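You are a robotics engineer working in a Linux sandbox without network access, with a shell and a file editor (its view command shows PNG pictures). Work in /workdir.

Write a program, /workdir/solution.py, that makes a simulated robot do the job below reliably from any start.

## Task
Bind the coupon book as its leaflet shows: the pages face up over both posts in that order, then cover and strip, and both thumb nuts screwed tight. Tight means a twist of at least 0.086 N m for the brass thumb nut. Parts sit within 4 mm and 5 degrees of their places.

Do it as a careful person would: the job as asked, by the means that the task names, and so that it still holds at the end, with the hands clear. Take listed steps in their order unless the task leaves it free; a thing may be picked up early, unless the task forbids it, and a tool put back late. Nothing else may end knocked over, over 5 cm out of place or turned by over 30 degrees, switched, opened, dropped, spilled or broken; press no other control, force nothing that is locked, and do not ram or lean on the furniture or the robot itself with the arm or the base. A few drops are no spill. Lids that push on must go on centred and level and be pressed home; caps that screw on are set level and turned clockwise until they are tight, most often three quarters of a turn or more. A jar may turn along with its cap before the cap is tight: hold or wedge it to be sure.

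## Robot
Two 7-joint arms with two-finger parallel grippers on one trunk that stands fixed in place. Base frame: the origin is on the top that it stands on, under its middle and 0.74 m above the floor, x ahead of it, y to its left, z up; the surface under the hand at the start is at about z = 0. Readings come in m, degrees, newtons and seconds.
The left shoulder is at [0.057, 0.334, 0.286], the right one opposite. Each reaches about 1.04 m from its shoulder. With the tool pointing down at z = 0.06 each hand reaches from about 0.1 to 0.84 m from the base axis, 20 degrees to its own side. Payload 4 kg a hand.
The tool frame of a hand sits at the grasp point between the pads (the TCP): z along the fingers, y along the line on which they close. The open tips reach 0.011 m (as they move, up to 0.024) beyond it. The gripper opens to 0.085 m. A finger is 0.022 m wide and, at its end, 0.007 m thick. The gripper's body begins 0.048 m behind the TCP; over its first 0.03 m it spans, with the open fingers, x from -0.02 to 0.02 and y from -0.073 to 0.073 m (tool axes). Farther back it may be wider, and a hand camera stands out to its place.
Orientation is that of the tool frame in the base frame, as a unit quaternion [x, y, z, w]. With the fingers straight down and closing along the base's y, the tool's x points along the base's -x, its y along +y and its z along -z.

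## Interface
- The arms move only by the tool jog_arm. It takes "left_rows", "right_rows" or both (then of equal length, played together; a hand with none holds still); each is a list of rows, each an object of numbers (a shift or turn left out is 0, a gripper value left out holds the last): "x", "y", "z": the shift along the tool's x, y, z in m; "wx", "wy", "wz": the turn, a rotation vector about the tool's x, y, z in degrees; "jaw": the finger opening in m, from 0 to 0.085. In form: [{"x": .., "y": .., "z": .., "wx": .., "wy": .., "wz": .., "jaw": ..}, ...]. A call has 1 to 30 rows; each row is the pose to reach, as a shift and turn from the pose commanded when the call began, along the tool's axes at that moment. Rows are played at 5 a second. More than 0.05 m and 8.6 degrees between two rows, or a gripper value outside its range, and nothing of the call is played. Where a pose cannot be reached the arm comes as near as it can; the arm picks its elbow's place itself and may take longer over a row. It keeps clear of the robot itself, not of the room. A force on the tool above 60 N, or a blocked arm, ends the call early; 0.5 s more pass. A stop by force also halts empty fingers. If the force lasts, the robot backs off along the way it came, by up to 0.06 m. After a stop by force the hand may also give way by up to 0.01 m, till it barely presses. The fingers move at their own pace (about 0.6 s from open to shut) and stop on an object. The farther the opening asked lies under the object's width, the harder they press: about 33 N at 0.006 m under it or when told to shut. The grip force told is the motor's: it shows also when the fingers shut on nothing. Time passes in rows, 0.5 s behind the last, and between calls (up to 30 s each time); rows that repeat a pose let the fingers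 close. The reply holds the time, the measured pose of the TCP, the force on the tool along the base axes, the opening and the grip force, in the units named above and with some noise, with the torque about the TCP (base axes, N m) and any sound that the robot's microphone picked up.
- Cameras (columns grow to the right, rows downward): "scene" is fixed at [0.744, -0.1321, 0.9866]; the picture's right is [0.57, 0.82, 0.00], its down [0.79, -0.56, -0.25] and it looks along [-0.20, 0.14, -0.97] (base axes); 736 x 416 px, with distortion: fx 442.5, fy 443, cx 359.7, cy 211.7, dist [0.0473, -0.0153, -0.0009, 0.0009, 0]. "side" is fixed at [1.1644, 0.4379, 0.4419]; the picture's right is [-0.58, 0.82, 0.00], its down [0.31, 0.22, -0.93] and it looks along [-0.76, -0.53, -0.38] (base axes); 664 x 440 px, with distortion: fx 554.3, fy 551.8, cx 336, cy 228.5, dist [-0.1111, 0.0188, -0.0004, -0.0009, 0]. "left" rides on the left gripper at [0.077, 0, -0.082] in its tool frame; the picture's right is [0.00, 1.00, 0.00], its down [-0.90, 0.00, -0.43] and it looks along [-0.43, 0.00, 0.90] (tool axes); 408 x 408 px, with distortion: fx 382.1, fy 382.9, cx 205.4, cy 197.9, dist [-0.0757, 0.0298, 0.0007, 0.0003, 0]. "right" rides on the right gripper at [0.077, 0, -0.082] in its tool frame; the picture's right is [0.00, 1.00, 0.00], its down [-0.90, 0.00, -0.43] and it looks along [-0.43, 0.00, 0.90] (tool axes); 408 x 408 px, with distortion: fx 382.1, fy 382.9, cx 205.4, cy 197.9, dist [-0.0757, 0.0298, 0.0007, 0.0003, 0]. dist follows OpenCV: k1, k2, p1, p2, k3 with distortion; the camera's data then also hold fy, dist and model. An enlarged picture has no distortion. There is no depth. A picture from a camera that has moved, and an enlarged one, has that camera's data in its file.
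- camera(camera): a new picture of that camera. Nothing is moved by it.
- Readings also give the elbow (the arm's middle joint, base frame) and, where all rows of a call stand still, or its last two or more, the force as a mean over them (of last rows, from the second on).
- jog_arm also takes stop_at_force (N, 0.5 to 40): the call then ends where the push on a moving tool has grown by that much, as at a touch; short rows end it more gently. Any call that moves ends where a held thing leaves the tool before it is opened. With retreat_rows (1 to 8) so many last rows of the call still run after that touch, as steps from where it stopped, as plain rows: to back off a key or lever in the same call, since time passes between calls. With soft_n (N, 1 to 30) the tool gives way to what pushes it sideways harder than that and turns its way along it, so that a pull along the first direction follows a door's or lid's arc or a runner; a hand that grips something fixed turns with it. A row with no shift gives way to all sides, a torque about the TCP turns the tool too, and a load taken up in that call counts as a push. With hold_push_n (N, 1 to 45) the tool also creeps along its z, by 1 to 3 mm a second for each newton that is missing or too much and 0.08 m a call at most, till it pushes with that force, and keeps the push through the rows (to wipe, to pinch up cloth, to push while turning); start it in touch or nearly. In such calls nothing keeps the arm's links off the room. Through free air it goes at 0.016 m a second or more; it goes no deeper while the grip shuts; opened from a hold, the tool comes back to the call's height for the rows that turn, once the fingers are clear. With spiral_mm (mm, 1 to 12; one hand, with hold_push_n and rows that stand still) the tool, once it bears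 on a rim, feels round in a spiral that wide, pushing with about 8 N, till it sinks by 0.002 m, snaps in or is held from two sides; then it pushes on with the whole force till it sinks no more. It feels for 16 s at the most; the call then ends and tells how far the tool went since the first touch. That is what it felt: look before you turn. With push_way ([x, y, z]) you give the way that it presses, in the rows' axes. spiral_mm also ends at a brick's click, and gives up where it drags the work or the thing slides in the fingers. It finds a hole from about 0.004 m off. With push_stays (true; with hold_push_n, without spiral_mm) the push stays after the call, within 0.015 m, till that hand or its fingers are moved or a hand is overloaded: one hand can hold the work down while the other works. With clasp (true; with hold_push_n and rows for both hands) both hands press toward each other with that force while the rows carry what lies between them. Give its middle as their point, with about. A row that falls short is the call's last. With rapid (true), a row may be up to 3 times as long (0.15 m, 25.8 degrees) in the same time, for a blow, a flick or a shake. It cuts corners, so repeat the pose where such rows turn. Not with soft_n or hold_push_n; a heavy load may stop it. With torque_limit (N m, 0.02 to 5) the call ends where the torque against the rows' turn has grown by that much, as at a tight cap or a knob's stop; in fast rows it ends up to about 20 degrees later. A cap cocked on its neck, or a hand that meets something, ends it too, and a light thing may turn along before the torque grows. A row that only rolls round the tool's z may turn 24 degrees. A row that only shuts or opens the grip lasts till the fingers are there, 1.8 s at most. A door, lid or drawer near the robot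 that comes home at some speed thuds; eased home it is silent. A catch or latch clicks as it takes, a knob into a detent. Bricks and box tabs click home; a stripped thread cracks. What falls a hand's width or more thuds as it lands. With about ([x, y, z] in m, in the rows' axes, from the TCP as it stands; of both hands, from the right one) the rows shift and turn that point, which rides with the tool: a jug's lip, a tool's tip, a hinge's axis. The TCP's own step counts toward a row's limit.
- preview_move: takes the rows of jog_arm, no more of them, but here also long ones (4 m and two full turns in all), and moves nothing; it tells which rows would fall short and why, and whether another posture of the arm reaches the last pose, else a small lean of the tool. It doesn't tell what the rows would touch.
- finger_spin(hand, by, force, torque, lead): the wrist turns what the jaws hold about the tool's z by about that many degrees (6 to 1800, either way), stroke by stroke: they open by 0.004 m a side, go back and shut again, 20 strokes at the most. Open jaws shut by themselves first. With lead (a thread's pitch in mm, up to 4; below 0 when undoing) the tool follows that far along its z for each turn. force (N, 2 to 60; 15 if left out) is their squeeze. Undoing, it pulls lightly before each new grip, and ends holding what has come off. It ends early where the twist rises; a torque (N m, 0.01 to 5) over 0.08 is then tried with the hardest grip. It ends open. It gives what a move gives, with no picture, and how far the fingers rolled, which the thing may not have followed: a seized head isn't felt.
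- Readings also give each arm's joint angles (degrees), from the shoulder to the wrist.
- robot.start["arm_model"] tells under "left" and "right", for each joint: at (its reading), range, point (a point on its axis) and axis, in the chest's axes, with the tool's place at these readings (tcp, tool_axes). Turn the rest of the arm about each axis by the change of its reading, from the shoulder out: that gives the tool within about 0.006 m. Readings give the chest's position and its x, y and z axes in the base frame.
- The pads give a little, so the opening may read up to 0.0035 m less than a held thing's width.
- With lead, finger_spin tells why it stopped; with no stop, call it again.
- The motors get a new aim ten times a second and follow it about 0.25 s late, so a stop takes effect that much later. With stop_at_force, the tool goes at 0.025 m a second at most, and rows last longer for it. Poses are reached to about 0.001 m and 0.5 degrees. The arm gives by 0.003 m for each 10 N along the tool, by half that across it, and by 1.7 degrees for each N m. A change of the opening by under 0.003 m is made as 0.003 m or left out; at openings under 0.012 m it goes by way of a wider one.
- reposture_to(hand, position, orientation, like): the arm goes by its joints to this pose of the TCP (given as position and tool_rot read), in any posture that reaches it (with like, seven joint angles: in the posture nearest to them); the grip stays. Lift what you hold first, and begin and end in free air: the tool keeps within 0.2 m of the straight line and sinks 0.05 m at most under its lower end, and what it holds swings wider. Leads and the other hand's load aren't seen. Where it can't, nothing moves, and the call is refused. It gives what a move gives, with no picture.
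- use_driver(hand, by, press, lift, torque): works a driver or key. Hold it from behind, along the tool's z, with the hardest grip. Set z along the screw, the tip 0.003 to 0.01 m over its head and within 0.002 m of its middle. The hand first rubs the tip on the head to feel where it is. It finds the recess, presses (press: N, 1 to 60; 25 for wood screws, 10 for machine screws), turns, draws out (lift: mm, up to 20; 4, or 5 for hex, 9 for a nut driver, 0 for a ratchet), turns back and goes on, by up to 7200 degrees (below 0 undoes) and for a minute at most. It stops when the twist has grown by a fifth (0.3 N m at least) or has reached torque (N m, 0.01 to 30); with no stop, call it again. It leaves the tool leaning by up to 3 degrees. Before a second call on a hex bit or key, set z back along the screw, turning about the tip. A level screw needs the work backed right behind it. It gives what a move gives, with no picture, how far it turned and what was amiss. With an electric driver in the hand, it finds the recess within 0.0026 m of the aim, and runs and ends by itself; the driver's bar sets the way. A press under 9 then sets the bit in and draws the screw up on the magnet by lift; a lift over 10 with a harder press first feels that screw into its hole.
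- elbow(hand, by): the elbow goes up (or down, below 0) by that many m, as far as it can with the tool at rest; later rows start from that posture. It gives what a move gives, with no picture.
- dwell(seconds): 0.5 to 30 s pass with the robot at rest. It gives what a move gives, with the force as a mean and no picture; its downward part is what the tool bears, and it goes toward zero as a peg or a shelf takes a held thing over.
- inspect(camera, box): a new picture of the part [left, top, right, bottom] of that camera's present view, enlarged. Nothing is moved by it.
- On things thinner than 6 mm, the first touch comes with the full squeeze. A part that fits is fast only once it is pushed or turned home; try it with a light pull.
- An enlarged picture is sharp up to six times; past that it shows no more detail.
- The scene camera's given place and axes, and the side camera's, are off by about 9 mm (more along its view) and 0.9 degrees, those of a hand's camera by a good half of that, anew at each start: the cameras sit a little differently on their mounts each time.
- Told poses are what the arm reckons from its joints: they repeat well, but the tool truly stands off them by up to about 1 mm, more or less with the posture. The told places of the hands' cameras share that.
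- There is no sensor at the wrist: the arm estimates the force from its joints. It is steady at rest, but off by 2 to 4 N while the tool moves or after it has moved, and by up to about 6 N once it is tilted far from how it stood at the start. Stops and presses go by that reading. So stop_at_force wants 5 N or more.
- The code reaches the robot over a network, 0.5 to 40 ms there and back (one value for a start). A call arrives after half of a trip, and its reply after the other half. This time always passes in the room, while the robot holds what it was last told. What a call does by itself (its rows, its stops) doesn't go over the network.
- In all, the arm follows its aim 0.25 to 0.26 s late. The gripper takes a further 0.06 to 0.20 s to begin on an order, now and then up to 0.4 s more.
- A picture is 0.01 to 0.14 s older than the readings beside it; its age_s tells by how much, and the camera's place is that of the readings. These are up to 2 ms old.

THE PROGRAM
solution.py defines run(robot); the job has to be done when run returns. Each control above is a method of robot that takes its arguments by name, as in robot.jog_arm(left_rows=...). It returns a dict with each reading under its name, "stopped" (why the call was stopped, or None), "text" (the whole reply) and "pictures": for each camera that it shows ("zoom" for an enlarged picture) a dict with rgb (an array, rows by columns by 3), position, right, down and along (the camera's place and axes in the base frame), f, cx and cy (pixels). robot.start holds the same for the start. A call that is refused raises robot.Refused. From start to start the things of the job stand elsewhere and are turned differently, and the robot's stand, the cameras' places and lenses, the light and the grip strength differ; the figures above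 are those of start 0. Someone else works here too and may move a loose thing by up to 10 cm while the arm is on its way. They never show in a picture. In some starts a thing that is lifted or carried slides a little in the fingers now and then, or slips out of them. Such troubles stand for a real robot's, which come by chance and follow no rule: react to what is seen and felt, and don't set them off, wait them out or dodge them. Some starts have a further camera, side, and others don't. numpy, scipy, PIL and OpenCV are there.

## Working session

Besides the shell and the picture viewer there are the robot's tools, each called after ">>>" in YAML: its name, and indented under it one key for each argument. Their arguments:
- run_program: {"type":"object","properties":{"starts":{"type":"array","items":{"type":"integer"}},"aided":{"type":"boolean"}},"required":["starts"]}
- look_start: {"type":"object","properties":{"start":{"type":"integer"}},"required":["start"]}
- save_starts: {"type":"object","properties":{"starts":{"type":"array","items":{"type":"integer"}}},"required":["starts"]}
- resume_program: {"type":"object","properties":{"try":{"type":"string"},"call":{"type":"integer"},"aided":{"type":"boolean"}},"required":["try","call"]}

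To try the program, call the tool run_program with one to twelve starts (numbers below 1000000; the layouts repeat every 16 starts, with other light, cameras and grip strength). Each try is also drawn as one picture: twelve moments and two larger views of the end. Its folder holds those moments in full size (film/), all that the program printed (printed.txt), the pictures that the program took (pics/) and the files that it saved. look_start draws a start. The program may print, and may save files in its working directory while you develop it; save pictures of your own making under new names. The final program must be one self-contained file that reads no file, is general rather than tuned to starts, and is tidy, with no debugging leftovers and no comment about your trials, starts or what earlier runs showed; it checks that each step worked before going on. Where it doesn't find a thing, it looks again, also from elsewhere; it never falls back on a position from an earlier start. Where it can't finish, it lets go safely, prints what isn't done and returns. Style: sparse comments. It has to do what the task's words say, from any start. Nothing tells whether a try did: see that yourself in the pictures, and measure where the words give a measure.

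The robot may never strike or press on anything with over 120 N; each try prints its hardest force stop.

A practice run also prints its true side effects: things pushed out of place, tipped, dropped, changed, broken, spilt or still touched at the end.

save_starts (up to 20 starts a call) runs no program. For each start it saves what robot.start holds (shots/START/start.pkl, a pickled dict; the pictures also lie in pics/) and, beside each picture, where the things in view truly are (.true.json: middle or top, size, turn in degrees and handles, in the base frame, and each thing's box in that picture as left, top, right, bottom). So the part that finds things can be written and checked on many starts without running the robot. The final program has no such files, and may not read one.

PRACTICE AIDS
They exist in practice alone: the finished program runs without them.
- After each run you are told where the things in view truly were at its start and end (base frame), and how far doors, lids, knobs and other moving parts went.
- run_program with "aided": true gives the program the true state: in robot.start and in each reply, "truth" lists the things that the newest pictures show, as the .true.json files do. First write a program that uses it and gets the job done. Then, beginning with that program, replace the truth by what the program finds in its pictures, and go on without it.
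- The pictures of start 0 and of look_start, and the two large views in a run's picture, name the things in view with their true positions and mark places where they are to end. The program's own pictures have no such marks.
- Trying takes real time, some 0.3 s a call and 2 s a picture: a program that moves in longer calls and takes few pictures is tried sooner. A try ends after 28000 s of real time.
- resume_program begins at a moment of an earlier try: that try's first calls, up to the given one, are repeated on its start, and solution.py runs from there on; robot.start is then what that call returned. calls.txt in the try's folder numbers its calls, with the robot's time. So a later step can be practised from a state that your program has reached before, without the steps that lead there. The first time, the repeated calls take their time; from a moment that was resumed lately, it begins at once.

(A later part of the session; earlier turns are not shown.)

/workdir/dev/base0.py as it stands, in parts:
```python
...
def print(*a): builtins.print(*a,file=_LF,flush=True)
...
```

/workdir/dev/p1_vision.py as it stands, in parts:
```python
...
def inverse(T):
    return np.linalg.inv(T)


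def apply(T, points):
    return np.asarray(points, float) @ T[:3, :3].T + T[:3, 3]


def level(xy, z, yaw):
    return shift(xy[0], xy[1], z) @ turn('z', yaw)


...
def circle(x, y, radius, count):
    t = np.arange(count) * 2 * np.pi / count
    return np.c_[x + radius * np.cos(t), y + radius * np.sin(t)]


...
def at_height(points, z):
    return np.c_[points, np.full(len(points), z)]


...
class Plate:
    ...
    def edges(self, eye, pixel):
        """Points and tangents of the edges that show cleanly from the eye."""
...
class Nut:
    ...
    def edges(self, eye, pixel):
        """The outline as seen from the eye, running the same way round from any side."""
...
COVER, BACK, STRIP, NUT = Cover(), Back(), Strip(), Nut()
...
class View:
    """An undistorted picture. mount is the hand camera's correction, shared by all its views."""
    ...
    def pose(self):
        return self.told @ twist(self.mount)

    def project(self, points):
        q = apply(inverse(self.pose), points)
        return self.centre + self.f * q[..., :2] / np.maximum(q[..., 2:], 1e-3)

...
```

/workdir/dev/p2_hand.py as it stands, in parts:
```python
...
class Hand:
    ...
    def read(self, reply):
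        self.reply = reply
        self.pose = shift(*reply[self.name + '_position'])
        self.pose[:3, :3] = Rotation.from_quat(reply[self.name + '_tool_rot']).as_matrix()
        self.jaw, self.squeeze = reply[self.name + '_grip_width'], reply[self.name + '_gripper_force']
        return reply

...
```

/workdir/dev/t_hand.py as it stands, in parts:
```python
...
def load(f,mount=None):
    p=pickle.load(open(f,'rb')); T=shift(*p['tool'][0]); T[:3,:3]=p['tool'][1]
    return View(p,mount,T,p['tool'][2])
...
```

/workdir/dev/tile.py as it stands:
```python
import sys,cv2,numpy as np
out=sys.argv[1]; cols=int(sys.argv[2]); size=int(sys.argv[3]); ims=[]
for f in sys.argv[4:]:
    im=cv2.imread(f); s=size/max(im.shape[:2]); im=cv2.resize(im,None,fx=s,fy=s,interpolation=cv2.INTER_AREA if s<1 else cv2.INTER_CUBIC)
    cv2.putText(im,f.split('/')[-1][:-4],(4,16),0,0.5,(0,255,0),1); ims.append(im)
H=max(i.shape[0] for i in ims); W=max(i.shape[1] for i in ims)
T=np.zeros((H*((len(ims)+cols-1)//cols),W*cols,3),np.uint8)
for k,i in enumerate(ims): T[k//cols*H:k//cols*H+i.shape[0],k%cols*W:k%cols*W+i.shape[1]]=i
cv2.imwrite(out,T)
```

```bash
cd /workdir; cat dev/p1_vision.py dev/p2_hand.py dev/p9_dev.py dev/build.sh
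```

```text
"""Bind the coupon book: pages, cover and strip over the two posts, then both thumb nuts."""
import cv2
import numpy as np
from scipy.optimize import least_squares
from scipy.spatial.transform import Rotation

MM = 0.001
BOARD_TOP, BATTEN_TOP = 9 * MM, 18 * MM
WIDTH, HOLE_Y, HOLE_X = 56 * MM, 19 * MM, 60 * MM
POST_HEIGHT = 36 * MM
NUT_RADIUS, NUT_HEIGHT = 7.5 * MM, 12 * MM


# ---------------------------------------------------------------- poses

def shift(x=0.0, y=0.0, z=0.0):
    T = np.eye(4)
    T[:3, 3] = x, y, z
    return T


def turn(axis, degrees):
    T = np.eye(4)
    T[:3, :3] = Rotation.from_euler(axis, degrees, degrees=True).as_matrix()
    return T


def twist(v):
    T = shift(*v[:3])
    T[:3, :3] = cv2.Rodrigues(np.asarray(v[3:], float))[0]
    return T


def untwist(T):
    return np.r_[T[:3, 3], Rotation.from_matrix(T[:3, :3]).as_rotvec()]


def inverse(T):
    return np.linalg.inv(T)


def apply(T, points):
    return np.asarray(points, float) @ T[:3, :3].T + T[:3, 3]


def level(xy, z, yaw):
    return shift(xy[0], xy[1], z) @ turn('z', yaw)


def heading(T, axis=0):
    return np.degrees(np.arctan2(T[1, axis], T[0, axis]))


def lean(T):
    return np.degrees(np.arccos(np.clip(T[2, 2], -1, 1)))


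def wrap(degrees):
    return (degrees + 180) % 360 - 180


def apart(a, b):
    return float(np.hypot(a[0] - b[0], a[1] - b[1]))


def ramp(x, low, high):
    return np.clip((x - low) / (high - low), 0, 1)


# ---------------------------------------------------------------- parts

def circle(x, y, radius, count):
    t = np.arange(count) * 2 * np.pi / count
    return np.c_[x + radius * np.cos(t), y + radius * np.sin(t)]


def rectangle(length, width, spacing, corner=3.5 * MM):
    """Points along the straight sides, with their outward normals."""
    points, normals = [], []
    for normal, half, side in (((1, 0), length, width), ((0, 1), width, length)):
        along = np.linspace(corner - side / 2, side / 2 - corner, int(side / spacing))
        for n in np.array(normal) * [[1], [-1]]:
            points.append(n * half / 2 + along[:, None] * n[::-1])
            normals.append(np.tile(n, (len(along), 1)))
    return np.vstack(points), np.vstack(normals).astype(float)


def at_height(points, z):
    return np.c_[points, np.full(len(points), z)]


def heart(count=40):
    t = (np.arange(count) + 0.5) * 2 * np.pi / count
    up = 13 * np.cos(t) - 5 * np.cos(2 * t) - 2 * np.cos(3 * t) - np.cos(4 * t)
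    return np.c_[11.6 + 1.05 * up, 16.8 * np.sin(t) ** 3] * MM


def tone(hsv, hue, spread, saturation):
    near = np.exp(-(wrap(hsv[..., 0] - hue) / spread) ** 4)
    return near * ramp(hsv[..., 1], 0.55 * saturation, saturation) * ramp(hsv[..., 2], 0.03, 0.1)


def brightness(hsv, cells):
    """Brightness as a share of that of the surroundings."""
    value = (255 * hsv[..., 2]).astype(np.uint8)
    return value / (cv2.medianBlur(value, 2 * int(cells / 2) + 1) + 1.0)


class Plate:
    """A flat part with two holes. Its frame: x toward the holes' end, z out of its face."""
    signed = False

    def __init__(self, name, colour, length=140 * MM, thick=2.4 * MM, hole_x=HOLE_X, hole=2.9 * MM, mark=None):
        self.name, self.colour, self.mark = name, colour, mark
        self.length, self.thick = length, thick
        self.holes = np.array([[hole_x, -HOLE_Y, 0], [hole_x, HOLE_Y, 0]])
        self.rim, self.normal = rectangle(length, WIDTH, 2 * MM if length < WIDTH else 4 * MM)
        for centre in self.holes if hole else ():
            self.rim = np.vstack([self.rim, circle(*centre[:2], hole, 12)])
            self.normal = np.vstack([self.normal, -circle(0, 0, 1, 12)])
        self.outer = np.arange(len(self.rim)) < len(self.rim) - (24 if hole else 0)

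    def channels(self, view):
        return view.rgb

    def edges(self, eye, pixel):
        """Points and tangents of the edges that show cleanly from the eye."""
        face = np.sign(eye[2]) * self.thick / 2
        facing = ((eye[:2] - self.rim) * self.normal).sum(1)
        wall = self.thick * facing / np.linalg.norm(eye) / pixel
        near, far = (wall < 0.5) | (wall > 3.5), (wall > 3.5) & self.outer
        if abs(eye[2]) < 0.15 * np.linalg.norm(eye):
            near = far
        tangent = self.normal[:, ::-1] * [-1, 1]
        points = [at_height(self.rim[near], face), at_height(self.rim[far], -face)]
        tangents = [tangent[near], tangent[far]]
        if self.mark is not None:
            points.append(at_height(self.mark, face))
            tangents.append(np.roll(self.mark, -1, 0) - np.roll(self.mark, 1, 0))
        return np.vstack(points), at_height(np.vstack(tangents), 0)

    def box(self, x, y, grow=0.0):
        return (abs(x) < self.length / 2 + grow) & (abs(y) < WIDTH / 2 + grow)


class Page(Plate):
    reach, cell, yaws, enough = 85 * MM, 2.5 * MM, range(0, 360, 6), 0.5

    def __init__(self, name, *colour):
        super().__init__(name, colour, mark=circle(17.7 * MM, 0, 18.7 * MM, 30))

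    def pattern(self, x, y):
        r = np.hypot(x - 17.7 * MM, y)
        body, disc = self.box(x, y) & (r > 20 * MM), (r > 12 * MM) & (r < 17.5 * MM)
        return [(0, body, 0.75), (0, disc, -0.3), (1, disc, 0.25), (0, self.box(x, y, 9 * MM) & ~self.box(x, y), -0.7)]

    def layers(self, hsv):
        own = tone(hsv, *self.colour)
        return [own, 1 - ramp(hsv[..., 1], 0.15, 0.35)]


class Cover(Plate):
    reach, cell, yaws, enough = 85 * MM, 2.5 * MM, range(0, 360, 6), 0.5

    def __init__(self):
        super().__init__('cover', None, thick=3 * MM, mark=heart())

    def pattern(self, x, y):
        r = np.hypot(x - 11.5 * MM, y)
        body = self.box(x, y) & (r > 20 * MM)
        return [(0, r < 11 * MM, 0.5), (0, body, -1.0), (1, body, 0.25), (2, body, 1.2),
                (2, self.box(x, y, 9 * MM) & ~self.box(x, y), -1.2)]

    def layers(self, hsv):
        pale = 1 - ramp(hsv[..., 1], 0.2, 0.4)
        return [tone(hsv, 355, 22, 0.45), pale, np.log(hsv[..., 2] * (1 - hsv[..., 1]) + 0.02).clip(-1.0, 0) * 0.6]


class Back(Plate):
    reach, cell, yaws, enough = 85 * MM, 2.5 * MM, range(0, 180, 6), 0.5

    def __init__(self):
        super().__init__('back', (36, 12, 0.45), thick=3 * MM, hole=0)
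        # The corners lie in the jig's blocks.
        free = (abs(self.rim[:, 0]) < 50 * MM) | (abs(self.rim[:, 1]) < 12 * MM)
        self.rim, self.normal, self.outer = self.rim[free], self.normal[free], self.outer[free]

    def pattern(self, x, y):
        return [(0, self.box(x, y), 0.6), (0, (abs(x) < 36 * MM) & (abs(y) < 18 * MM), 0.4),
                (0, self.box(x, y, 9 * MM) & ~self.box(x, y), -0.8)]

    def layers(self, hsv):
        return [tone(hsv, *self.colour)]


class Strip(Plate):
    reach, cell, yaws, enough = 38 * MM, 1.25 * MM, range(0, 180, 10), 0.3

    def __init__(self):
        super().__init__('strip', (15, 14, 0.3), length=16 * MM, thick=8 * MM, hole_x=0.0)

    def pattern(self, x, y):
        body, ring = self.box(x, y, -2 * MM), self.box(x, y, 8 * MM) & ~self.box(x, y, 2 * MM)
        return [(0, body, 1.0), (0, ring, -1.0)]

    def layers(self, hsv):
        return [tone(hsv, *self.colour) * (1 - 0.7 * ramp(hsv[..., 2], 0.65, 0.9))]


class Nut:
    """A knurled cap nut. Its frame: z toward the closed end."""
    name, signed, thick = 'nut', True, NUT_HEIGHT
    reach, cell, yaws, enough = 17 * MM, 1.25 * MM, [0], 0.15

    def __init__(self):
        profile = ((6.5, -6), (7.4, -5), (7.4, 5), (6.5, 6))
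        self.hull = np.vstack([at_height(circle(0, 0, r * MM, 48), z * MM) for r, z in profile])

    def channels(self, view):
        green, blue = view.rgb[..., 1], view.rgb[..., 2]
        return (200 * (green - blue) / (green + blue + 12))[..., None]

    def edges(self, eye, pixel):
        """The outline as seen from the eye, running the same way round from any side."""
        across = np.linalg.svd(eye[None])[2][1:]
        across[1] = np.cross(across[0], eye) / np.linalg.norm(eye)
        rays = self.hull - eye
        flat = rays @ across.T / -(rays @ eye)[:, None]
        loop = self.hull[cv2.convexHull(flat.astype(np.float32), returnPoints=False)[:, 0]]
        loop = np.vstack([loop, loop[:1]])
        run = np.r_[0, np.cumsum(np.linalg.norm(np.diff(loop, axis=0) @ across.T, axis=1))]
        at = np.linspace(0, run[-1], 48, endpoint=False)
        points = np.column_stack([np.interp(at, run, loop[:, k]) for k in range(3)])
        return points, np.roll(points, -1, 0) - np.roll(points, 1, 0)

    def pattern(self, x, y):
        r = np.hypot(x, y)
        return [(0, r < 8 * MM, 1.0), (0, (r > 11 * MM) & (r < 16 * MM), -1.0)]

    def layers(self, hsv):
        yellow = hsv[..., 1] * np.exp(-(wrap(hsv[..., 0] - 45) / 26) ** 4)
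        return [ramp(yellow, 0.15, 0.8) * ramp(hsv[..., 2], 0.03, 0.12)]


# Bottom to top, as the leaflet has them: name, hue, its spread, least saturation.
PAGES = [Page('purple page', 287, 42, 0.25), Page('blue page', 216, 22, 0.28), Page('teal page', 172, 24, 0.25),
         Page('green page', 108, 34, 0.27), Page('yellow page', 56, 14, 0.3), Page('orange page', 29, 13, 0.5),
         Page('red page', 359, 14, 0.5)]
COVER, BACK, STRIP, NUT = Cover(), Back(), Strip(), Nut()


# ---------------------------------------------------------------- seeing

def tip_reach(jaw):
    """How far the fingertips stand beyond the TCP at this opening."""
    return np.sqrt(0.0568 ** 2 - (jaw / 2 - 0.0053) ** 2) - 0.0319


def balanced(rgb):
    """Take out the colour cast, going by the grey things in the picture."""
    pixels = rgb[::4, ::4].reshape(-1, 3)
    top = pixels.max(1)
    grey = pixels[(top > 70) & (top < 245) & (pixels.min(1) > 0.74 * top)]
    if len(grey) < 0.03 * len(pixels):
        return rgb
    cast = np.median(grey / grey.mean(1, keepdims=True), axis=0)
    blown = ramp(rgb.max(2, keepdims=True), 225, 252)
    return (rgb * (blown + (1 - blown) * cast.min() / cast)).astype(np.float32)


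class View:
    """An undistorted picture. mount is the hand camera's correction, shared by all its views."""

    def __init__(self, picture, mount=None, tool=None, jaw=None):
        self.rgb = balanced(cv2.GaussianBlur(picture['rgb'].astype(np.float32), (0, 0), 0.7))
        self.f, self.centre = picture['f'], np.array([picture['cx'], picture['cy']])
        self.told = shift(*picture['position'])
        self.told[:3, :3] = np.column_stack([picture[k] for k in ('right', 'down', 'along')])
        self.mount = np.zeros(6) if mount is None else mount
        self.tool, self.jaw, self.cache = tool, jaw, {}

    @property
    def pose(self):
        return self.told @ twist(self.mount)

    def project(self, points):
        q = apply(inverse(self.pose), points)
        return self.centre + self.f * q[..., :2] / np.maximum(q[..., 2:], 1e-3)

    def sample(self, image, pixels):
        pixels = pixels.astype(np.float32)
        values = cv2.remap(image, pixels[..., 0], pixels[..., 1], cv2.INTER_LINEAR, borderMode=cv2.BORDER_REPLICATE)
        return values.reshape(*pixels.shape[:2], -1)

    def framed(self, pixels, margin=0.0):
        return ((pixels >= margin) & (pixels <= np.array(self.rgb.shape[1::-1]) - 1 - margin)).all(-1)

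    def behind_fingers(self, points):
        if self.tool is None:
            return np.zeros(len(points), bool)
        to_tool = inverse(self.tool)
        eye = apply(to_tool, self.pose[:3, 3])
        x, y, z = (eye + np.linspace(0.3, 1, 30)[:, None, None] * (apply(to_tool, points) - eye)).T
        return ((abs(x) < 13 * MM) & (abs(y) > self.jaw / 2 - 1.5 * MM) & (z < tip_reach(self.jaw) + 2 * MM)).any(1)

    def match(self, part, T, reach):
        """Pair the part's edge points with the strongest picture edge across each, within reach."""
        eye = apply(inverse(T), self.pose[:3, 3])
        pixel = np.linalg.norm(eye) / self.f
        points, tangents = part.edges(eye, pixel)
        world = apply(T, points)
        uv = self.project(world)
        along = self.project(apply(T, points + 0.001 * tangents)) - uv
        normal = along[:, ::-1] * [1, -1] / (np.linalg.norm(along, axis=1, keepdims=True) + 1e-12)
        keep = self.framed(uv, 4) & ~self.behind_fingers(world)
        if keep.sum() < 8:
            return None
        points, uv, normal = points[keep], uv[keep], normal[keep]
        if part.name not in self.cache:
            self.cache[part.name] = np.ascontiguousarray(part.channels(self))
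        span = max(2, round(reach / pixel))
        steps = np.arange(-span - 2, span + 2.1, 0.5)
        line = uv[:, None] + steps[:, None] * normal[:, None]
        side = normal[:, None, ::-1] * [1, -1]
        profile = sum(self.sample(self.cache[part.name], line + k * side) for k in (-1.5, 0, 1.5)) / 3
        change = profile[:, 4:] - profile[:, :-4]
        slope = -change[..., 0] if part.signed else np.linalg.norm(change, axis=2)
        steps, mid = steps[3:-3], slope[:, 1:-1]
        peak = (mid >= slope[:, :-2]) & (mid > slope[:, 2:]) & (mid > 0)
        worth = np.where(peak, np.sqrt(abs(mid)) * np.exp(-0.5 * (steps / span) ** 2), 0)
        rows, best = np.arange(len(uv)), worth.argmax(1)
        a, b, c = (slope[rows, best + k] for k in range(3))
        offset = steps[best] + 0.25 * np.clip((a - c) / np.minimum(a - 2 * b + c, -1e-6), -1, 1)
        weight = np.where(peak[rows, best], ramp(b, 5, 22), 0)
        return points, uv + offset[:, None] * normal, normal * pixel, weight

    def spot(self, part, centre, span, z, allowed=None, count=1, cell=None):
        """Best colour matches of the part, lying level at height z: a list of (score, pose)."""
        cell = cell or part.cell
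        half = int((span + part.reach) / cell)
        x, y = np.meshgrid(*[np.arange(-half, half + 1) * cell] * 2)
        ground = np.stack([x + centre[0], y + centre[1], np.full_like(x, z)], -1)
        pixels = self.project(ground)
        hsv = cv2.cvtColor(self.sample(self.rgb, pixels) / 255, cv2.COLOR_RGB2HSV)
        layers = [layer.astype(np.float32) for layer in part.layers(hsv)]
        size = int(part.reach / cell)
        kx, ky = np.meshgrid(*[np.arange(-size, size + 1) * cell] * 2)
        score, yaws = np.full(x.shape, -9.0), np.zeros(x.shape)
        for yaw in part.yaws:
            c, s = np.cos(np.radians(yaw)), np.sin(np.radians(yaw))
            kernels = np.zeros((len(layers),) + kx.shape, np.float32)
            for layer, mask, weight in part.pattern(c * kx + s * ky, c * ky - s * kx):
                kernels[layer] += weight * mask / mask.sum()
            total = sum(cv2.filter2D(layer, -1, kernel) for layer, kernel in zip(layers, kernels))
            yaws[total > score] = yaw
            score = np.maximum(score, total)
        score[(np.maximum(abs(x), abs(y)) > span) | ~self.framed(pixels)] = -9
        if allowed is not None:
            score[~allowed(ground)] = -9
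        found = []
        for _ in range(count):
            at = np.unravel_index(score.argmax(), score.shape)
            if score[at] > part.enough:
                found.append((score[at], level(ground[at], z, yaws[at])))
            score[np.hypot(x - x[at], y - y[at]) < 0.8 * part.reach] = -9
        return found


def fit(part, T, views, reaches=(4, 3, 2, 1, 0.7), slack=(10, 10, 10, 6, 6, 15), calibrate=False):
    """Lay the part's edges on the pictures. Gives its pose and the share of the edges that were met.

    reaches are in mm; slack is the pose's doubt along and about the part's axes (mm, degrees).
    With calibrate, the views' common camera mount is fitted as well.
    """
    doubt = np.array(slack) * np.repeat([MM, np.pi / 180], 3)
    x, mount = np.zeros(6), views[0].mount
    if calibrate:
        x, doubt = np.r_[x, mount], np.r_[doubt, [6 * MM] * 3, [0.012] * 3]

    def misfit(x, matches):
        if calibrate:
            mount[:] = x[6:]
        P = T @ twist(x[:6])
        return np.concatenate([((view.project(apply(P, m[0])) - m[1]) * m[2]).sum(1) for view, m in matches])

    for reach in np.array(reaches) * MM:
        matches = [(view, view.match(part, T @ twist(x[:6]), reach)) for view in views]
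        matches = [pair for pair in matches if pair[1] is not None]
        if not matches:
            return T, 0.0
        weight = np.concatenate([m[3] for _, m in matches])
        error = misfit(x, matches)
        jacobian = np.column_stack([(misfit(x + step, matches) - error) / 1e-5 for step in np.eye(len(x)) * 1e-5])
        step = np.zeros(len(x))
        for scale in (0.6 * reach, 0.4 * reach, 0.25 * reach, 0.25 * reach):
            w = weight / (1 + ((error + jacobian @ step) / scale) ** 2) ** 2 / (2 * scale) ** 2
            step = -np.linalg.solve(jacobian.T @ (w[:, None] * jacobian) + np.diag(doubt ** -2.0),
                                    jacobian.T @ (w * error) + x / doubt ** 2)
        x = x + step
        error = misfit(x, matches)
    return T @ twist(x[:6]), float(np.mean(weight * np.exp(-(error / (0.4 * MM)) ** 2)))


# ---------------------------------------------------------------- moving

FLIP = turn('x', 180)
HIGH = 0.36


def upright(xy, z, yaw):
    """The tool pointing down, its camera standing out toward yaw."""
    return level(xy, z, yaw) @ FLIP


def raised(T, dz):
    return shift(z=dz) @ T


def fingertips(T, jaw):
    """The corners of both fingertips."""
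    return apply(T, [[x, side * (jaw / 2 + y), tip_reach(jaw)] for x in (-11 * MM, 0, 11 * MM)
                     for y in (0, 7 * MM) for side in (-1, 1)])


class Hand:
    def __init__(self, robot, name):
        self.robot, self.name, self.side = robot, name, 1 if name == 'left' else -1
        self.shoulder = np.array([0.057, 0.334 * self.side])
        self.rest = upright((0.36, 0.47 * self.side), HIGH + 0.02, 180 + 20 * self.side)
        self.lens = robot.start['pictures'][name]
        self.mount, self.book, self.parked = np.zeros(6), None, False
        self.read(robot.start)
        self.aim = self.pose

    def read(self, reply):
        self.reply = reply
        self.pose = shift(*reply[self.name + '_position'])
        self.pose[:3, :3] = Rotation.from_quat(reply[self.name + '_tool_rot']).as_matrix()
        self.jaw, self.squeeze = reply[self.name + '_grip_width'], reply[self.name + '_gripper_force']
        return reply

    def call(self, control, **arguments):
        """A control that leaves the tool where it pleases."""
        reply = self.read(getattr(self.robot, control)(hand=self.name, **arguments))
        self.aim = self.pose
        return reply

    def bearing(self, T):
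        return np.degrees(np.arctan2(*(T[:2, 3] - self.shoulder)[::-1]))

    def roll(self, T):
        """The wrist's roll at this pose, counted so that it never passes the joint's end."""
        return (self.side * (self.bearing(T) + 90 - heading(T, 1)) + 150) % 360 - 150

    def strain(self, T):
        """How awkward the pose is: below 1 is easy."""
        reach = apart(T[:2, 3], self.shoulder)
        return abs(self.roll(T) - 15) / 170 + 3 * ramp(abs(self.roll(T) - 30), 150, 180) + 5 * ramp(reach, 0.68, 0.74)

    def way(self, start, goal, step):
        """Poses from start to goal, easing in and out."""
        spin = self.bearing(goal) - self.bearing(start) - self.side * (self.roll(goal) - self.roll(start))
        if abs(wrap(spin)) < 3:
            spin = wrap(spin)
        tilt = untwist(inverse(turn('z', spin) @ start) @ goal)[3:]
        line = goal[:3, 3] - start[:3, 3]
        rows = max(np.linalg.norm(line) / step, (abs(spin) + np.degrees(np.linalg.norm(tilt))) / 8)
        sizes = np.r_[0.3, 0.7, np.ones(int(np.ceil(rows)) - 1), 0.6, 0.25] if rows > 1 else np.ones(1)
        poses = []
        for share in np.cumsum(sizes) / sizes.sum():
            T = turn('z', share * spin) @ start @ twist(np.r_[0, 0, 0, share * tilt])
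            T[:3, 3] = start[:3, 3] + share * line
            poses.append(T)
        return poses

    def path(self, goals, step):
        poses = [self.aim]
        for goal in goals:
            poses += self.way(poses[-1], goal, step)
        return poses[1:]

    def rows(self, poses, jaw=None):
        rows = []
        for T in poses:
            v = untwist(inverse(self.aim) @ T)
            rows.append(dict(zip(('x', 'y', 'z', 'wx', 'wy', 'wz'), map(float, np.r_[v[:3], np.degrees(v[3:])]))))
            if jaw is not None:
                rows[-1]['jaw'] = float(jaw)
        return rows

    def move(self, *goals, jaw=None, step=40 * MM, **options):
        """Go through the goals. False if the arm was stopped or fell short."""
        poses = self.path(goals, step)
        while poses:
            count = 1
            while count < min(30, len(poses)) and np.linalg.norm(untwist(inverse(self.aim) @ poses[count])[3:]) < 2.9:
                count += 1
            batch, poses = poses[:count], poses[count:]
            reply = self.read(self.robot.jog_arm(**{self.name + '_rows': self.rows(batch, jaw)}, **options))
            miss = untwist(inverse(self.pose) @ batch[-1])
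            note('  move', self.name, batch[-1][:3, 3] * 1000, 'miss', miss[:3] * 1000, np.degrees(miss[3:]), 'F', reply[self.name + '_force'], 'jaw', self.jaw, self.squeeze, 'q', np.round(reply[self.name + '_joint angles']), reply['time_s'], reply['stopped'] or '')  # dev
            if reply['stopped'] or np.linalg.norm(miss[:3]) > 8 * MM or np.linalg.norm(miss[3:]) > 0.05:
                self.aim = self.pose
                return False
            self.aim = batch[-1]
        return True

    def reaches(self, *goals):
        poses = self.path(goals, 80 * MM)
        reply = self.robot.preview_move(**{self.name + '_rows': self.rows(poses[::-int(np.ceil(len(poses) / 30))][::-1])})
        note('  preview', reply['text'])  # dev
        return 'fall short' not in reply['text']

    def feel(self, goal, force=6, step=3 * MM):
        """A slow move that ends at a touch. True if nothing was in the way."""
        return self.move(goal, step=step, stop_at_force=force)

    def wait(self, seconds=0.5):
        self.read(self.robot.dwell(seconds=seconds))

    def settle(self):
        """Take out what the last move fell short by. For free air only."""
        for _ in range(3):
            self.wait()
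            goal, self.aim = self.aim, self.pose
            if np.linalg.norm(goal[:3, 3] - self.pose[:3, 3]) < 0.25 * MM:
                return
            self.move(goal)

    def grip(self, jaw):
        self.read(self.robot.jog_arm(**{self.name + '_rows': [{'jaw': float(jaw)}]}))
        note('  grip', jaw, '->', self.jaw, self.squeeze, self.reply[self.name + '_force'], self.reply['stopped'] or '')  # dev

    def holds(self, width):
        return self.squeeze > 5 and width - 3.5 * MM < self.jaw < width + 3 * MM

    def lift(self, z):
        if self.aim[2, 3] < z:
            self.move(raised(self.aim, z - self.aim[2, 3]), step=25 * MM)

    def look(self, point=None, size=None):
        """A picture from the hand, enlarged to about size around point if that is given."""
        self.wait()
        height, width = self.lens['rgb'].shape[:2]
        box = [0, 0, width, height]
        if point is not None:
            camera = self.pose @ shift(0.077, 0, -0.082) @ turn('y', -25.5) @ turn('z', 90) @ twist(self.mount)
            box = zoom_box(self.lens, apply(inverse(camera), point), size)
        picture = self.robot.inspect(camera=self.name, box=box)['pictures']['zoom']
        keep_picture(self, picture)  # dev
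        return View(picture, self.mount, self.pose, self.jaw)


def zoom_box(lens, point, size):
    """The picture's part that shows size around a point, which is given in the camera's frame."""
    height, width = lens['rgb'].shape[:2]
    half = min(max(lens['f'] * size / 2 / point[2], 36), height / 2)
    u = np.clip(lens['cx'] + lens['f'] * point[0] / point[2], half, width - half)
    v = np.clip(lens['cy'] + lens['f'] * point[1] / point[2], half, height - half)
    return [int(u - half), int(v - half), int(u + half), int(v + half)]


import pickle as _pk
np.set_printoptions(precision=2, suppress=True, linewidth=250)
_LOG = open('log.txt', 'w'); _N = [0]
def note(*a):
    print(*[round(float(x), 3) if isinstance(x, (float, np.floating)) else x for x in a], file=_LOG, flush=True)
def keep_picture(hand, picture):
    _N[0] += 1
    note('  picture', _N[0])
    _pk.dump(dict({k: v for k, v in picture.items() if k != 'rgb'}, hand=hand and (hand.name, hand.mount.copy(), hand.pose, hand.jaw)), open(f'v{_N[0]:03d}.pkl', 'wb'))
    cv2.imwrite(f'v{_N[0]:03d}.png', picture['rgb'][:, :, ::-1])
#!/bin/bash
# build.sh dev [extra] | final
cd /workdir
if [ "$1" = final ]; then cat dev/p1_vision.py dev/p2_hand.py dev/p3_task.py | grep -v '# dev$' > solution.py
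else cat dev/p1_vision.py dev/p2_hand.py dev/p3_task.py dev/p9_dev.py $2 > solution.py; fi
python3 -c "import ast;ast.parse(open('solution.py').read())" && wc -l solution.py
```

```bash
cd /workdir; python3 dev/tile.py /tmp/a.png 3 500 runs/006_start9/v013.png runs/006_start9/v014.png runs/006_start9/v015.png runs/006_start9/v016.png runs/006_start9/v017.png runs/006_start9/v018.png; grep -i -A12 "true" runs/006_start9/printed.txt | head -40; cat shots/9/pics/*scene.true.json | python3 -c "
import json,sys
d=json.load(sys.stdin)
for t in (d if isinstance(d,list) else d.get('things',d)): print(t)
" | cut -c1-250
```

```text
{'name': 'purple coupon page', 'centre': [0.389, 0.225, 0.019], 'size': [0.056, 0.147, 0.002], 'yaw': 88.0, 'tilt': 0, 'foot_top_z': [0.018, 0.02], 'box': [341, 126, 378, 192]}
{'name': 'blue coupon page', 'centre': [0.555, -0.12, 0.019], 'size': [0.056, 0.147, 0.002], 'yaw': 93.0, 'tilt': 0, 'foot_top_z': [0.018, 0.02], 'box': [188, 234, 229, 308]}
{'name': 'teal coupon page', 'centre': [0.556, 0.32, 0.019], 'size': [0.056, 0.147, 0.002], 'yaw': 92.0, 'tilt': 0, 'foot_top_z': [0.018, 0.02], 'box': [399, 191, 444, 262]}
{'name': 'green coupon page', 'centre': [0.388, -0.025, 0.019], 'size': [0.056, 0.147, 0.002], 'yaw': 87.0, 'tilt': 0, 'foot_top_z': [0.018, 0.02], 'box': [226, 149, 259, 218]}
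{'name': 'yellow coupon page', 'centre': [0.556, 0.225, 0.019], 'size': [0.056, 0.147, 0.002], 'yaw': 87.0, 'tilt': 0, 'foot_top_z': [0.018, 0.02], 'box': [357, 200, 395, 273]}
{'name': 'orange coupon page', 'centre': [0.388, -0.12, 0.019], 'size': [0.056, 0.147, 0.002], 'yaw': 92.0, 'tilt': 0, 'foot_top_z': [0.018, 0.02], 'box': [178, 158, 216, 230]}
{'name': 'red coupon page', 'centre': [0.389, 0.32, 0.019], 'size': [0.056, 0.147, 0.002], 'yaw': 93.0, 'tilt': 0, 'foot_top_z': [0.018, 0.02], 'box': [382, 117, 425, 187]}
{'name': 'cream heart cover', 'centre': [0.552, -0.025, 0.02], 'size': [0.056, 0.14, 0.003], 'yaw': 92.0, 'tilt': 0, 'foot_top_z': [0.018, 0.021], 'box': [235, 225, 275, 298]}
{'name': 'walnut binding strip', 'centre': [0.56, 0.159, 0.013], 'size': [0.056, 0.016, 0.008], 'yaw': -25.0, 'tilt': 0, 'foot_top_z': [0.009, 0.017], 'box': [338, 232, 352, 260]}
{'name': 'brass thumb nut', 'centre': [0.573, 0.108, 0.015], 'size': [0.015, 0.015, 0.012], 'yaw': 1.0, 'tilt': 0, 'foot_top_z': [0.009, 0.021], 'box': [318, 253, 326, 261]}
{'name': 'brass thumb nut', 'centre': [0.532, 0.054, 0.015], 'size': [0.015, 0.015, 0.012], 'yaw': -99.0, 'tilt': 0, 'foot_top_z': [0.009, 0.021], 'box': [288, 239, 297, 247]}
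{'name': 'coupon book leaflet', 'centre': [0.156, 0.03, 0.133], 'size': [0.42, 0.193, 0.265], 'yaw': 90.0, 'tilt': 0, 'foot_top_z': [0.0, 0.265], 'box': [141, -2, 353, 141]}
{'name': 'coupon book back', 'centre': [0.44, 0.1, 0.027], 'size': [0.056, 0.14, 0.036], 'yaw': 90.0, 'tilt': 0, 'foot_top_z': [0.009, 0.045], 'box': [288, 162, 326, 231]}
{'name': 'coupon book board', 'centre': [0.47, 0.1, 0.009], 'size': [0.8, 0.34, 0.018], 'yaw': 90.0, 'tilt': 0, 'foot_top_z': [0.0, 0.018], 'box': [108, 98, 518, 334]}
```

View /tmp/a.png

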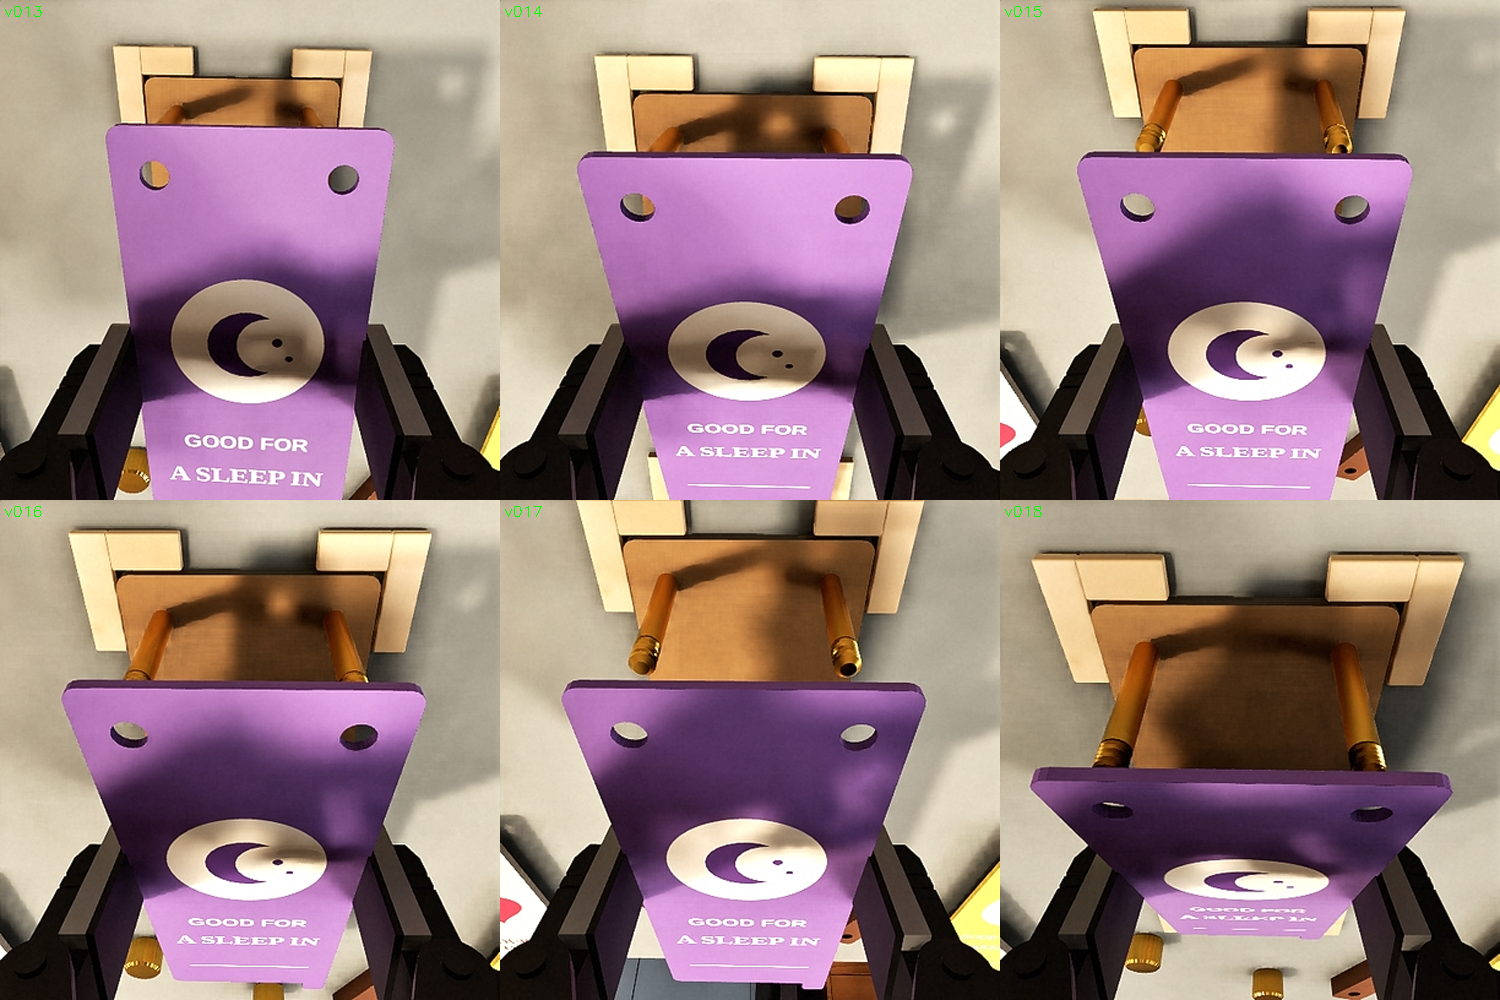

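```bash
cd /workdir; cat > dev/load.py <<'E'
import pickle, cv2, numpy as np
exec(open('/workdir/dev/p1_vision.py').read()); exec(open('/workdir/dev/p2_hand.py').read())
def note(*a): print(*[round(float(x), 3) if isinstance(x, (float, np.floating)) else x for x in a])
exec(open('/workdir/dev/p3_task.py').read())
np.set_printoptions(precision=2, suppress=True, linewidth=250)
def load(run, n, mount=None):
    p = pickle.load(open(f'/workdir/runs/{run}/v{n:03d}.pkl', 'rb'))
    p['rgb'] = cv2.imread(f'/workdir/runs/{run}/v{n:03d}.png')[:, :, ::-1].copy()
    h = p['hand']
    v = View(p, (h[1].copy() if mount is None else mount), h[2], h[3]) if h else View(p)
    v.raw = p['rgb']
    return v
def draw(view, pts, img=None, col=(0,255,0), k=1):
    if img is None: img = cv2.resize(view.raw[:, :, ::-1].copy(), None, fx=k, fy=k, interpolation=cv2.INTER_CUBIC)
    for u in view.project(np.asarray(pts)):
        cv2.circle(img, tuple(int(round(((c + 0.5) * k - 0.5) * 16)) for c in u), 16, col, -1, cv2.LINE_AA, 4)
    return img
def edge_pts(part, view, T):
    eye = apply(inverse(T), view.pose[:3, 3])
    return apply(T, part.edges(eye, np.linalg.norm(eye) / view.f)[0])
E
cat > /tmp/t.py <<'E'
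exec(open('/workdir/dev/load.py').read())
m = load('006_start9', 13).mount
book = level((0.44161, 0.10191), 0.01061, -179.376)
ims=[]
for n in (7,8,9,10,11):
    v = load('006_start9', n, m)
    img = draw(v, edge_pts(BACK, v, book))
    for h in BACK.holes:
        for z in (0.0015, 0.0345):
            draw(v, apply(book, at_height(circle(h[0], h[1], 0.0025 if z<0.01 else 0.0013, 10), z)), img, (255,0,0))
    cv2.imwrite(f'/tmp/o{n}.png', img); print(img.shape)
E
python3 /tmp/t.py; python3 dev/tile.py /tmp/a.png 2 800 /tmp/o8.png /tmp/o9.png /tmp/o10.png /tmp/o11.png
```

```text
(408, 408, 3)
(408, 408, 3)
(408, 408, 3)
(408, 408, 3)
(408, 408, 3)
```

View /tmp/a.png

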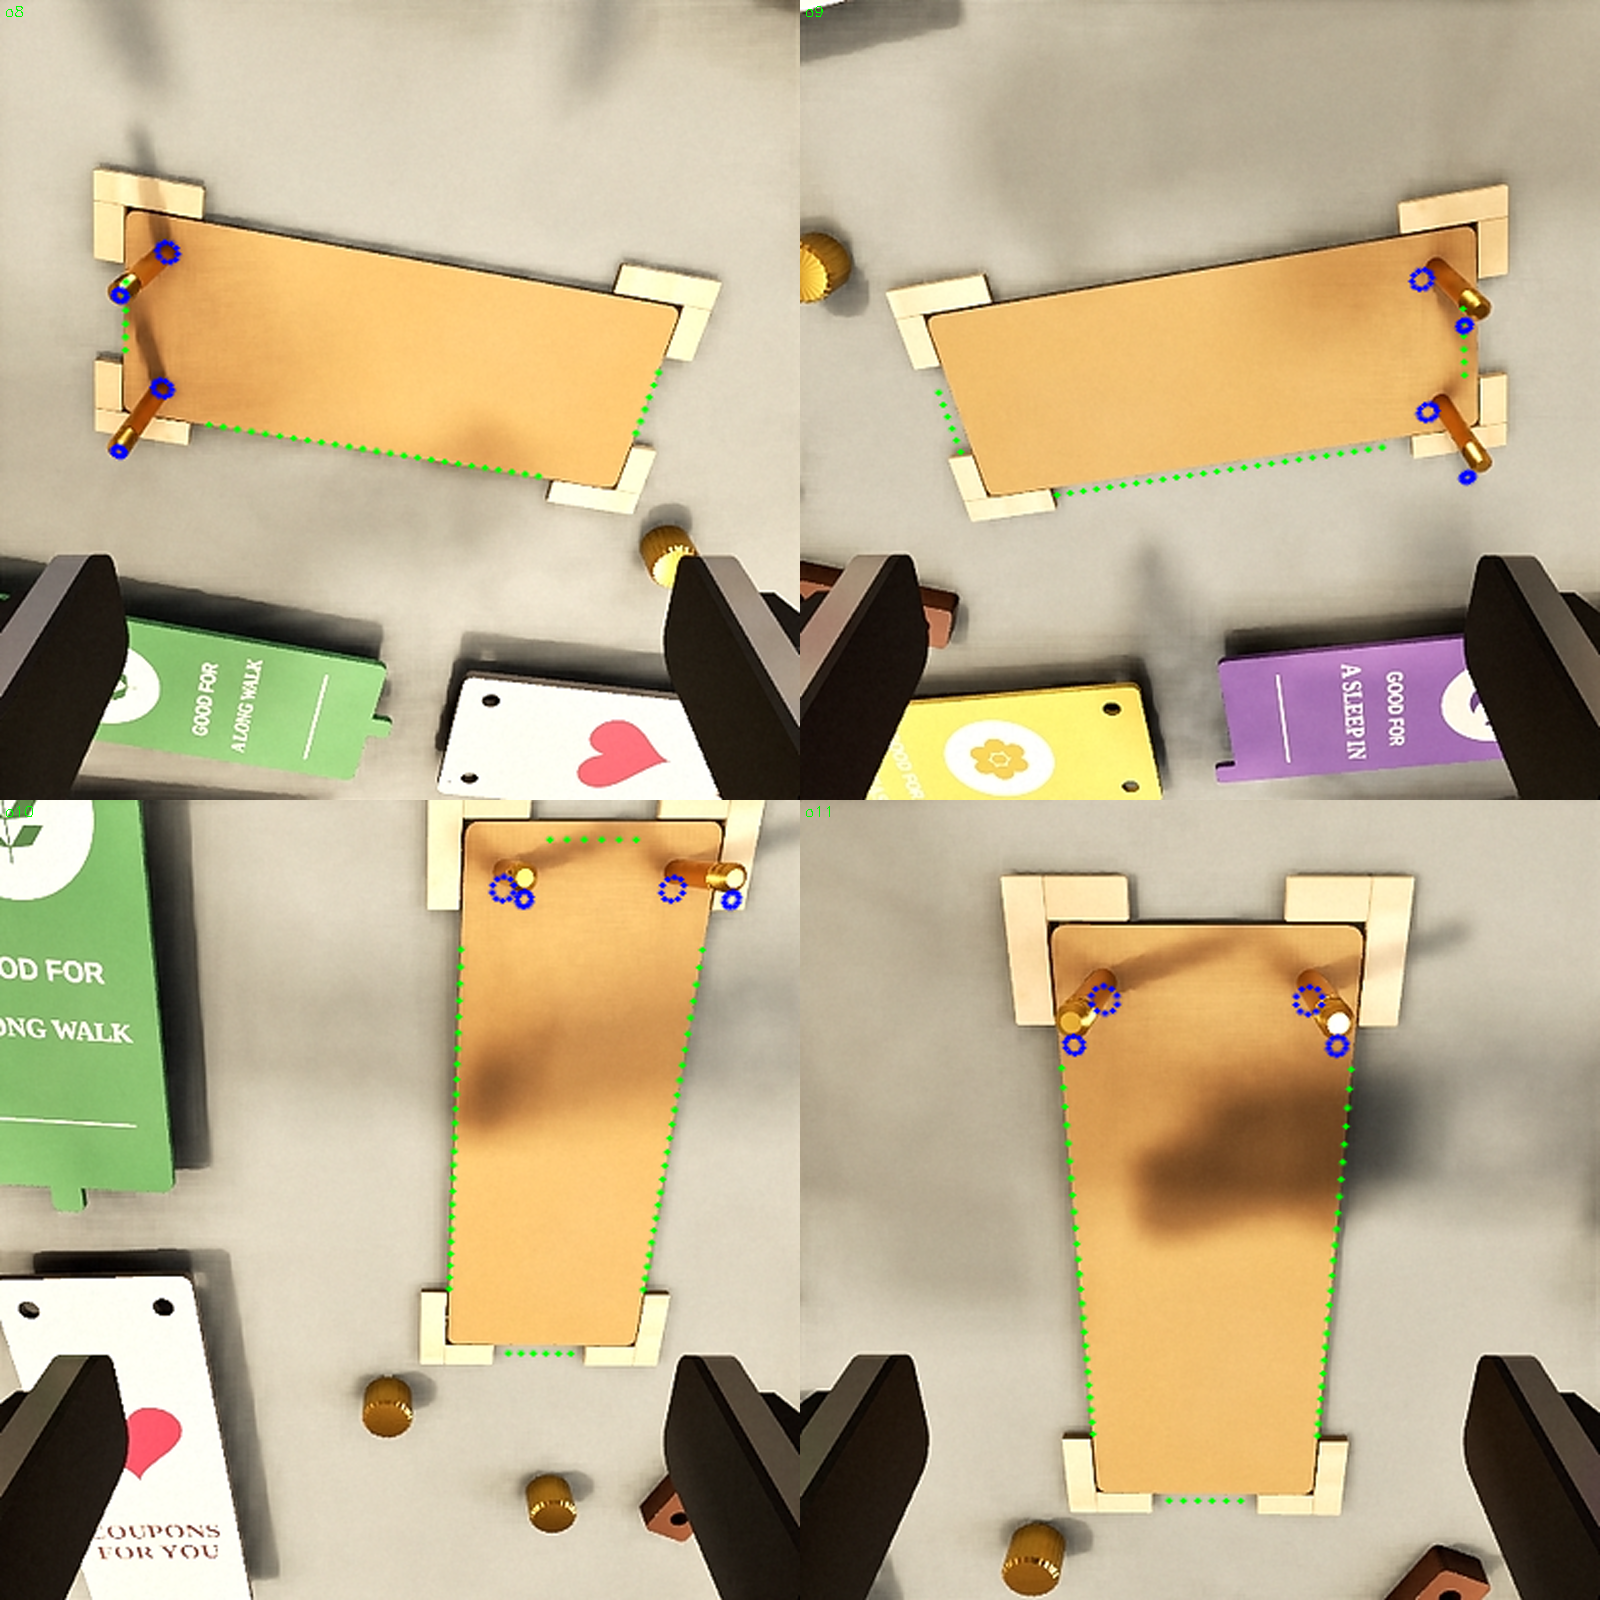

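```bash
cd /workdir; ls runs/005_start10/ | tr '\n' ' '; cat dev/base0.py | head -60; cat runs/006_start9/calls.txt | sed -n 1,75p | cut -c1-110
```

```text
back_left_0.pkl back_left_0.png back_left_1.pkl back_left_1.png back_left_2.pkl back_left_2.png back_left_3.pkl back_left_3.png back_right_0.pkl back_right_0.png back_right_1.pkl back_right_1.png back_right_2.pkl back_right_2.png back_right_3.pkl back_right_3.png blue.pkl blue.png cal_left_purple_0.pkl cal_left_purple_0.png cal_left_purple_1.pkl cal_left_purple_1.png cal_left_purple_2.pkl cal_left_purple_2.png cal_left_purple_3.pkl cal_left_purple_3.png cal_right_blue_0.pkl cal_right_blue_0.png cal_right_blue_1.pkl cal_right_blue_1.png cal_right_blue_2.pkl cal_right_blue_2.png cal_right_blue_3.pkl cal_right_blue_3.png calls.txt cover.pkl cover.png film film.png green.pkl green.png log.txt orange.pkl orange.png pics printed.txt purple.pkl purple.png red.pkl red.png s_full.pkl s_full.png small0_0.pkl small0_0.png small0_1.pkl small0_1.png small0_2.pkl small0_2.png small0_3.pkl small0_3.png small1_0.pkl small1_0.png small1_1.pkl small1_1.png small1_2.pkl small1_2.png small1_3.pkl small1_3.png small2_0.pkl small2_0.png small2_1.pkl small2_1.png small2_2.pkl small2_2.png small2_3.pkl small2_3.png small3_0.pkl small3_0.png small3_1.pkl small3_1.png small3_2.pkl small3_2.png small3_3.pkl small3_3.png solution.py teal.pkl teal.png truth.pkl yellow.pkl yellow.png import numpy as np, cv2, pickle, builtins
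_LF=open("log.txt","w")
def print(*a): builtins.print(*a,file=_LF,flush=True)
from scipy.spatial.transform import Rotation as Rot
np.set_printoptions(precision=4,suppress=True,linewidth=160)
def down(yaw,tilt=0.0):
    return Rot.from_euler('z',yaw,degrees=True).as_matrix()@np.diag([-1.,1,-1])@Rot.from_euler('y',tilt,degrees=True).as_matrix()
class Arm:
    def __init__(s,robot,name):
        s.robot=robot; s.name=name; s.take(robot.start)
    def take(s,r):
        s.r=r; n=s.name
        s.p=np.array(r[n+'_position']); s.R=Rot.from_quat(r[n+'_tool_rot']).as_matrix(); s.w=r[n+'_grip_width']; s.F=np.array(r[n+'_force']); s.gf=r[n+'_gripper_force']
        return r
    def jog(s,rows,**k):
        return s.take(s.robot.jog_arm(**{s.name+'_rows':rows},**k))
    def go(s,p,R=None,jaw=None,step=0.04,**k):
        R=s.R if R is None else R
        d=s.R.T@(np.array(p)-s.p); w=Rot.from_matrix(s.R.T@R).as_rotvec(degrees=True)
        n=int(max(1,np.ceil(np.linalg.norm(d)/step),np.ceil(np.linalg.norm(w)/8)))
        rows=[dict(zip(('x','y','z','wx','wy','wz'),map(float,np.r_[d,w]*(i+1)/n))) for i in range(n)]
        if jaw is not None:
            for r in rows: r['jaw']=jaw
        r=s.jog(rows,**k)
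        print(s.name,'go',np.array(p),'->',s.p,'rot err',Rot.from_matrix(s.R.T@R).as_rotvec(degrees=True).round(2),'F',s.F,'w',s.w,s.gf,r['stopped'],r[s.name+'_joint angles'])
        return r
    def grip(s,w):
        r=s.jog([{'jaw':w}]); print('grip',w,'->',s.w,s.gf,s.F,r['stopped']); return r
def truth(r,name):
    return [t for t in r['truth'] if name in t['name']]
LOG=[]
def pic(robot,cam,name,box=None,arm=None):
    r=robot.camera(camera=cam) if box is None else robot.inspect(camera=cam,box=box)
    p=r['pictures'][cam if box is None else 'zoom']
    cv2.imwrite(name+'.png',p['rgb'][:,:,::-1])
    pickle.dump(dict(p,tool=(arm.p,arm.R,arm.w) if arm else None),open(name+'.pkl','wb'))
    return p
1 2.4 s jog_arm
2 14.1 s reposture_to
3 14.8 s jog_arm
4 16.5 s jog_arm
5 29.4 s reposture_to
6 30.1 s jog_arm
7 30.2 s inspect
8 39.5 s jog_arm
9 41.0 s jog_arm
10 42.0 s dwell
11 42.0 s inspect
12 45.4 s jog_arm
13 46.4 s dwell
14 46.4 s inspect
15 51.8 s jog_arm
16 52.8 s dwell
17 52.8 s inspect
18 56.3 s jog_arm
19 57.3 s dwell
20 57.3 s inspect
21 59.2 s jog_arm
22 60.2 s dwell
23 60.2 s inspect
24 61.7 s jog_arm
25 68.0 s jog_arm
26 72.1 s jog_arm
27 73.7 s jog_arm
28 74.7 s dwell
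29 74.7 s inspect
30 78.0 s jog_arm
31 79.0 s dwell
32 79.0 s inspect
33 84.3 s jog_arm
34 85.3 s dwell
35 85.3 s inspect
36 88.8 s jog_arm
37 89.8 s dwell
38 89.8 s inspect
39 91.7 s jog_arm
40 92.7 s dwell
41 92.7 s inspect
42 96.9 s jog_arm
43 97.9 s dwell
44 97.9 s inspect
45 100.3 s jog_arm
46 101.3 s dwell
47 102.0 s jog_arm
48 103.0 s dwell
49 103.7 s jog_arm
50 104.7 s dwell
51 105.4 s jog_arm
52 107.7 s jog_arm
53 108.4 s jog_arm
54 109.5 s jog_arm
55 111.2 s jog_arm
56 114.7 s jog_arm
57 115.7 s dwell
58 115.7 s inspect
59 116.5 s jog_arm
60 117.5 s dwell
61 118.2 s jog_arm
62 119.2 s dwell
63 119.9 s jog_arm
64 120.9 s dwell
65 121.6 s jog_arm
66 124.8 s jog_arm
67 125.8 s dwell
68 125.8 s inspect
69 128.3 s jog_arm
70 130.2 s jog_arm
71 131.2 s dwell
72 131.2 s inspect
73 132.0 s jog_arm
74 133.0 s dwell
75 133.7 s jog_arm
```

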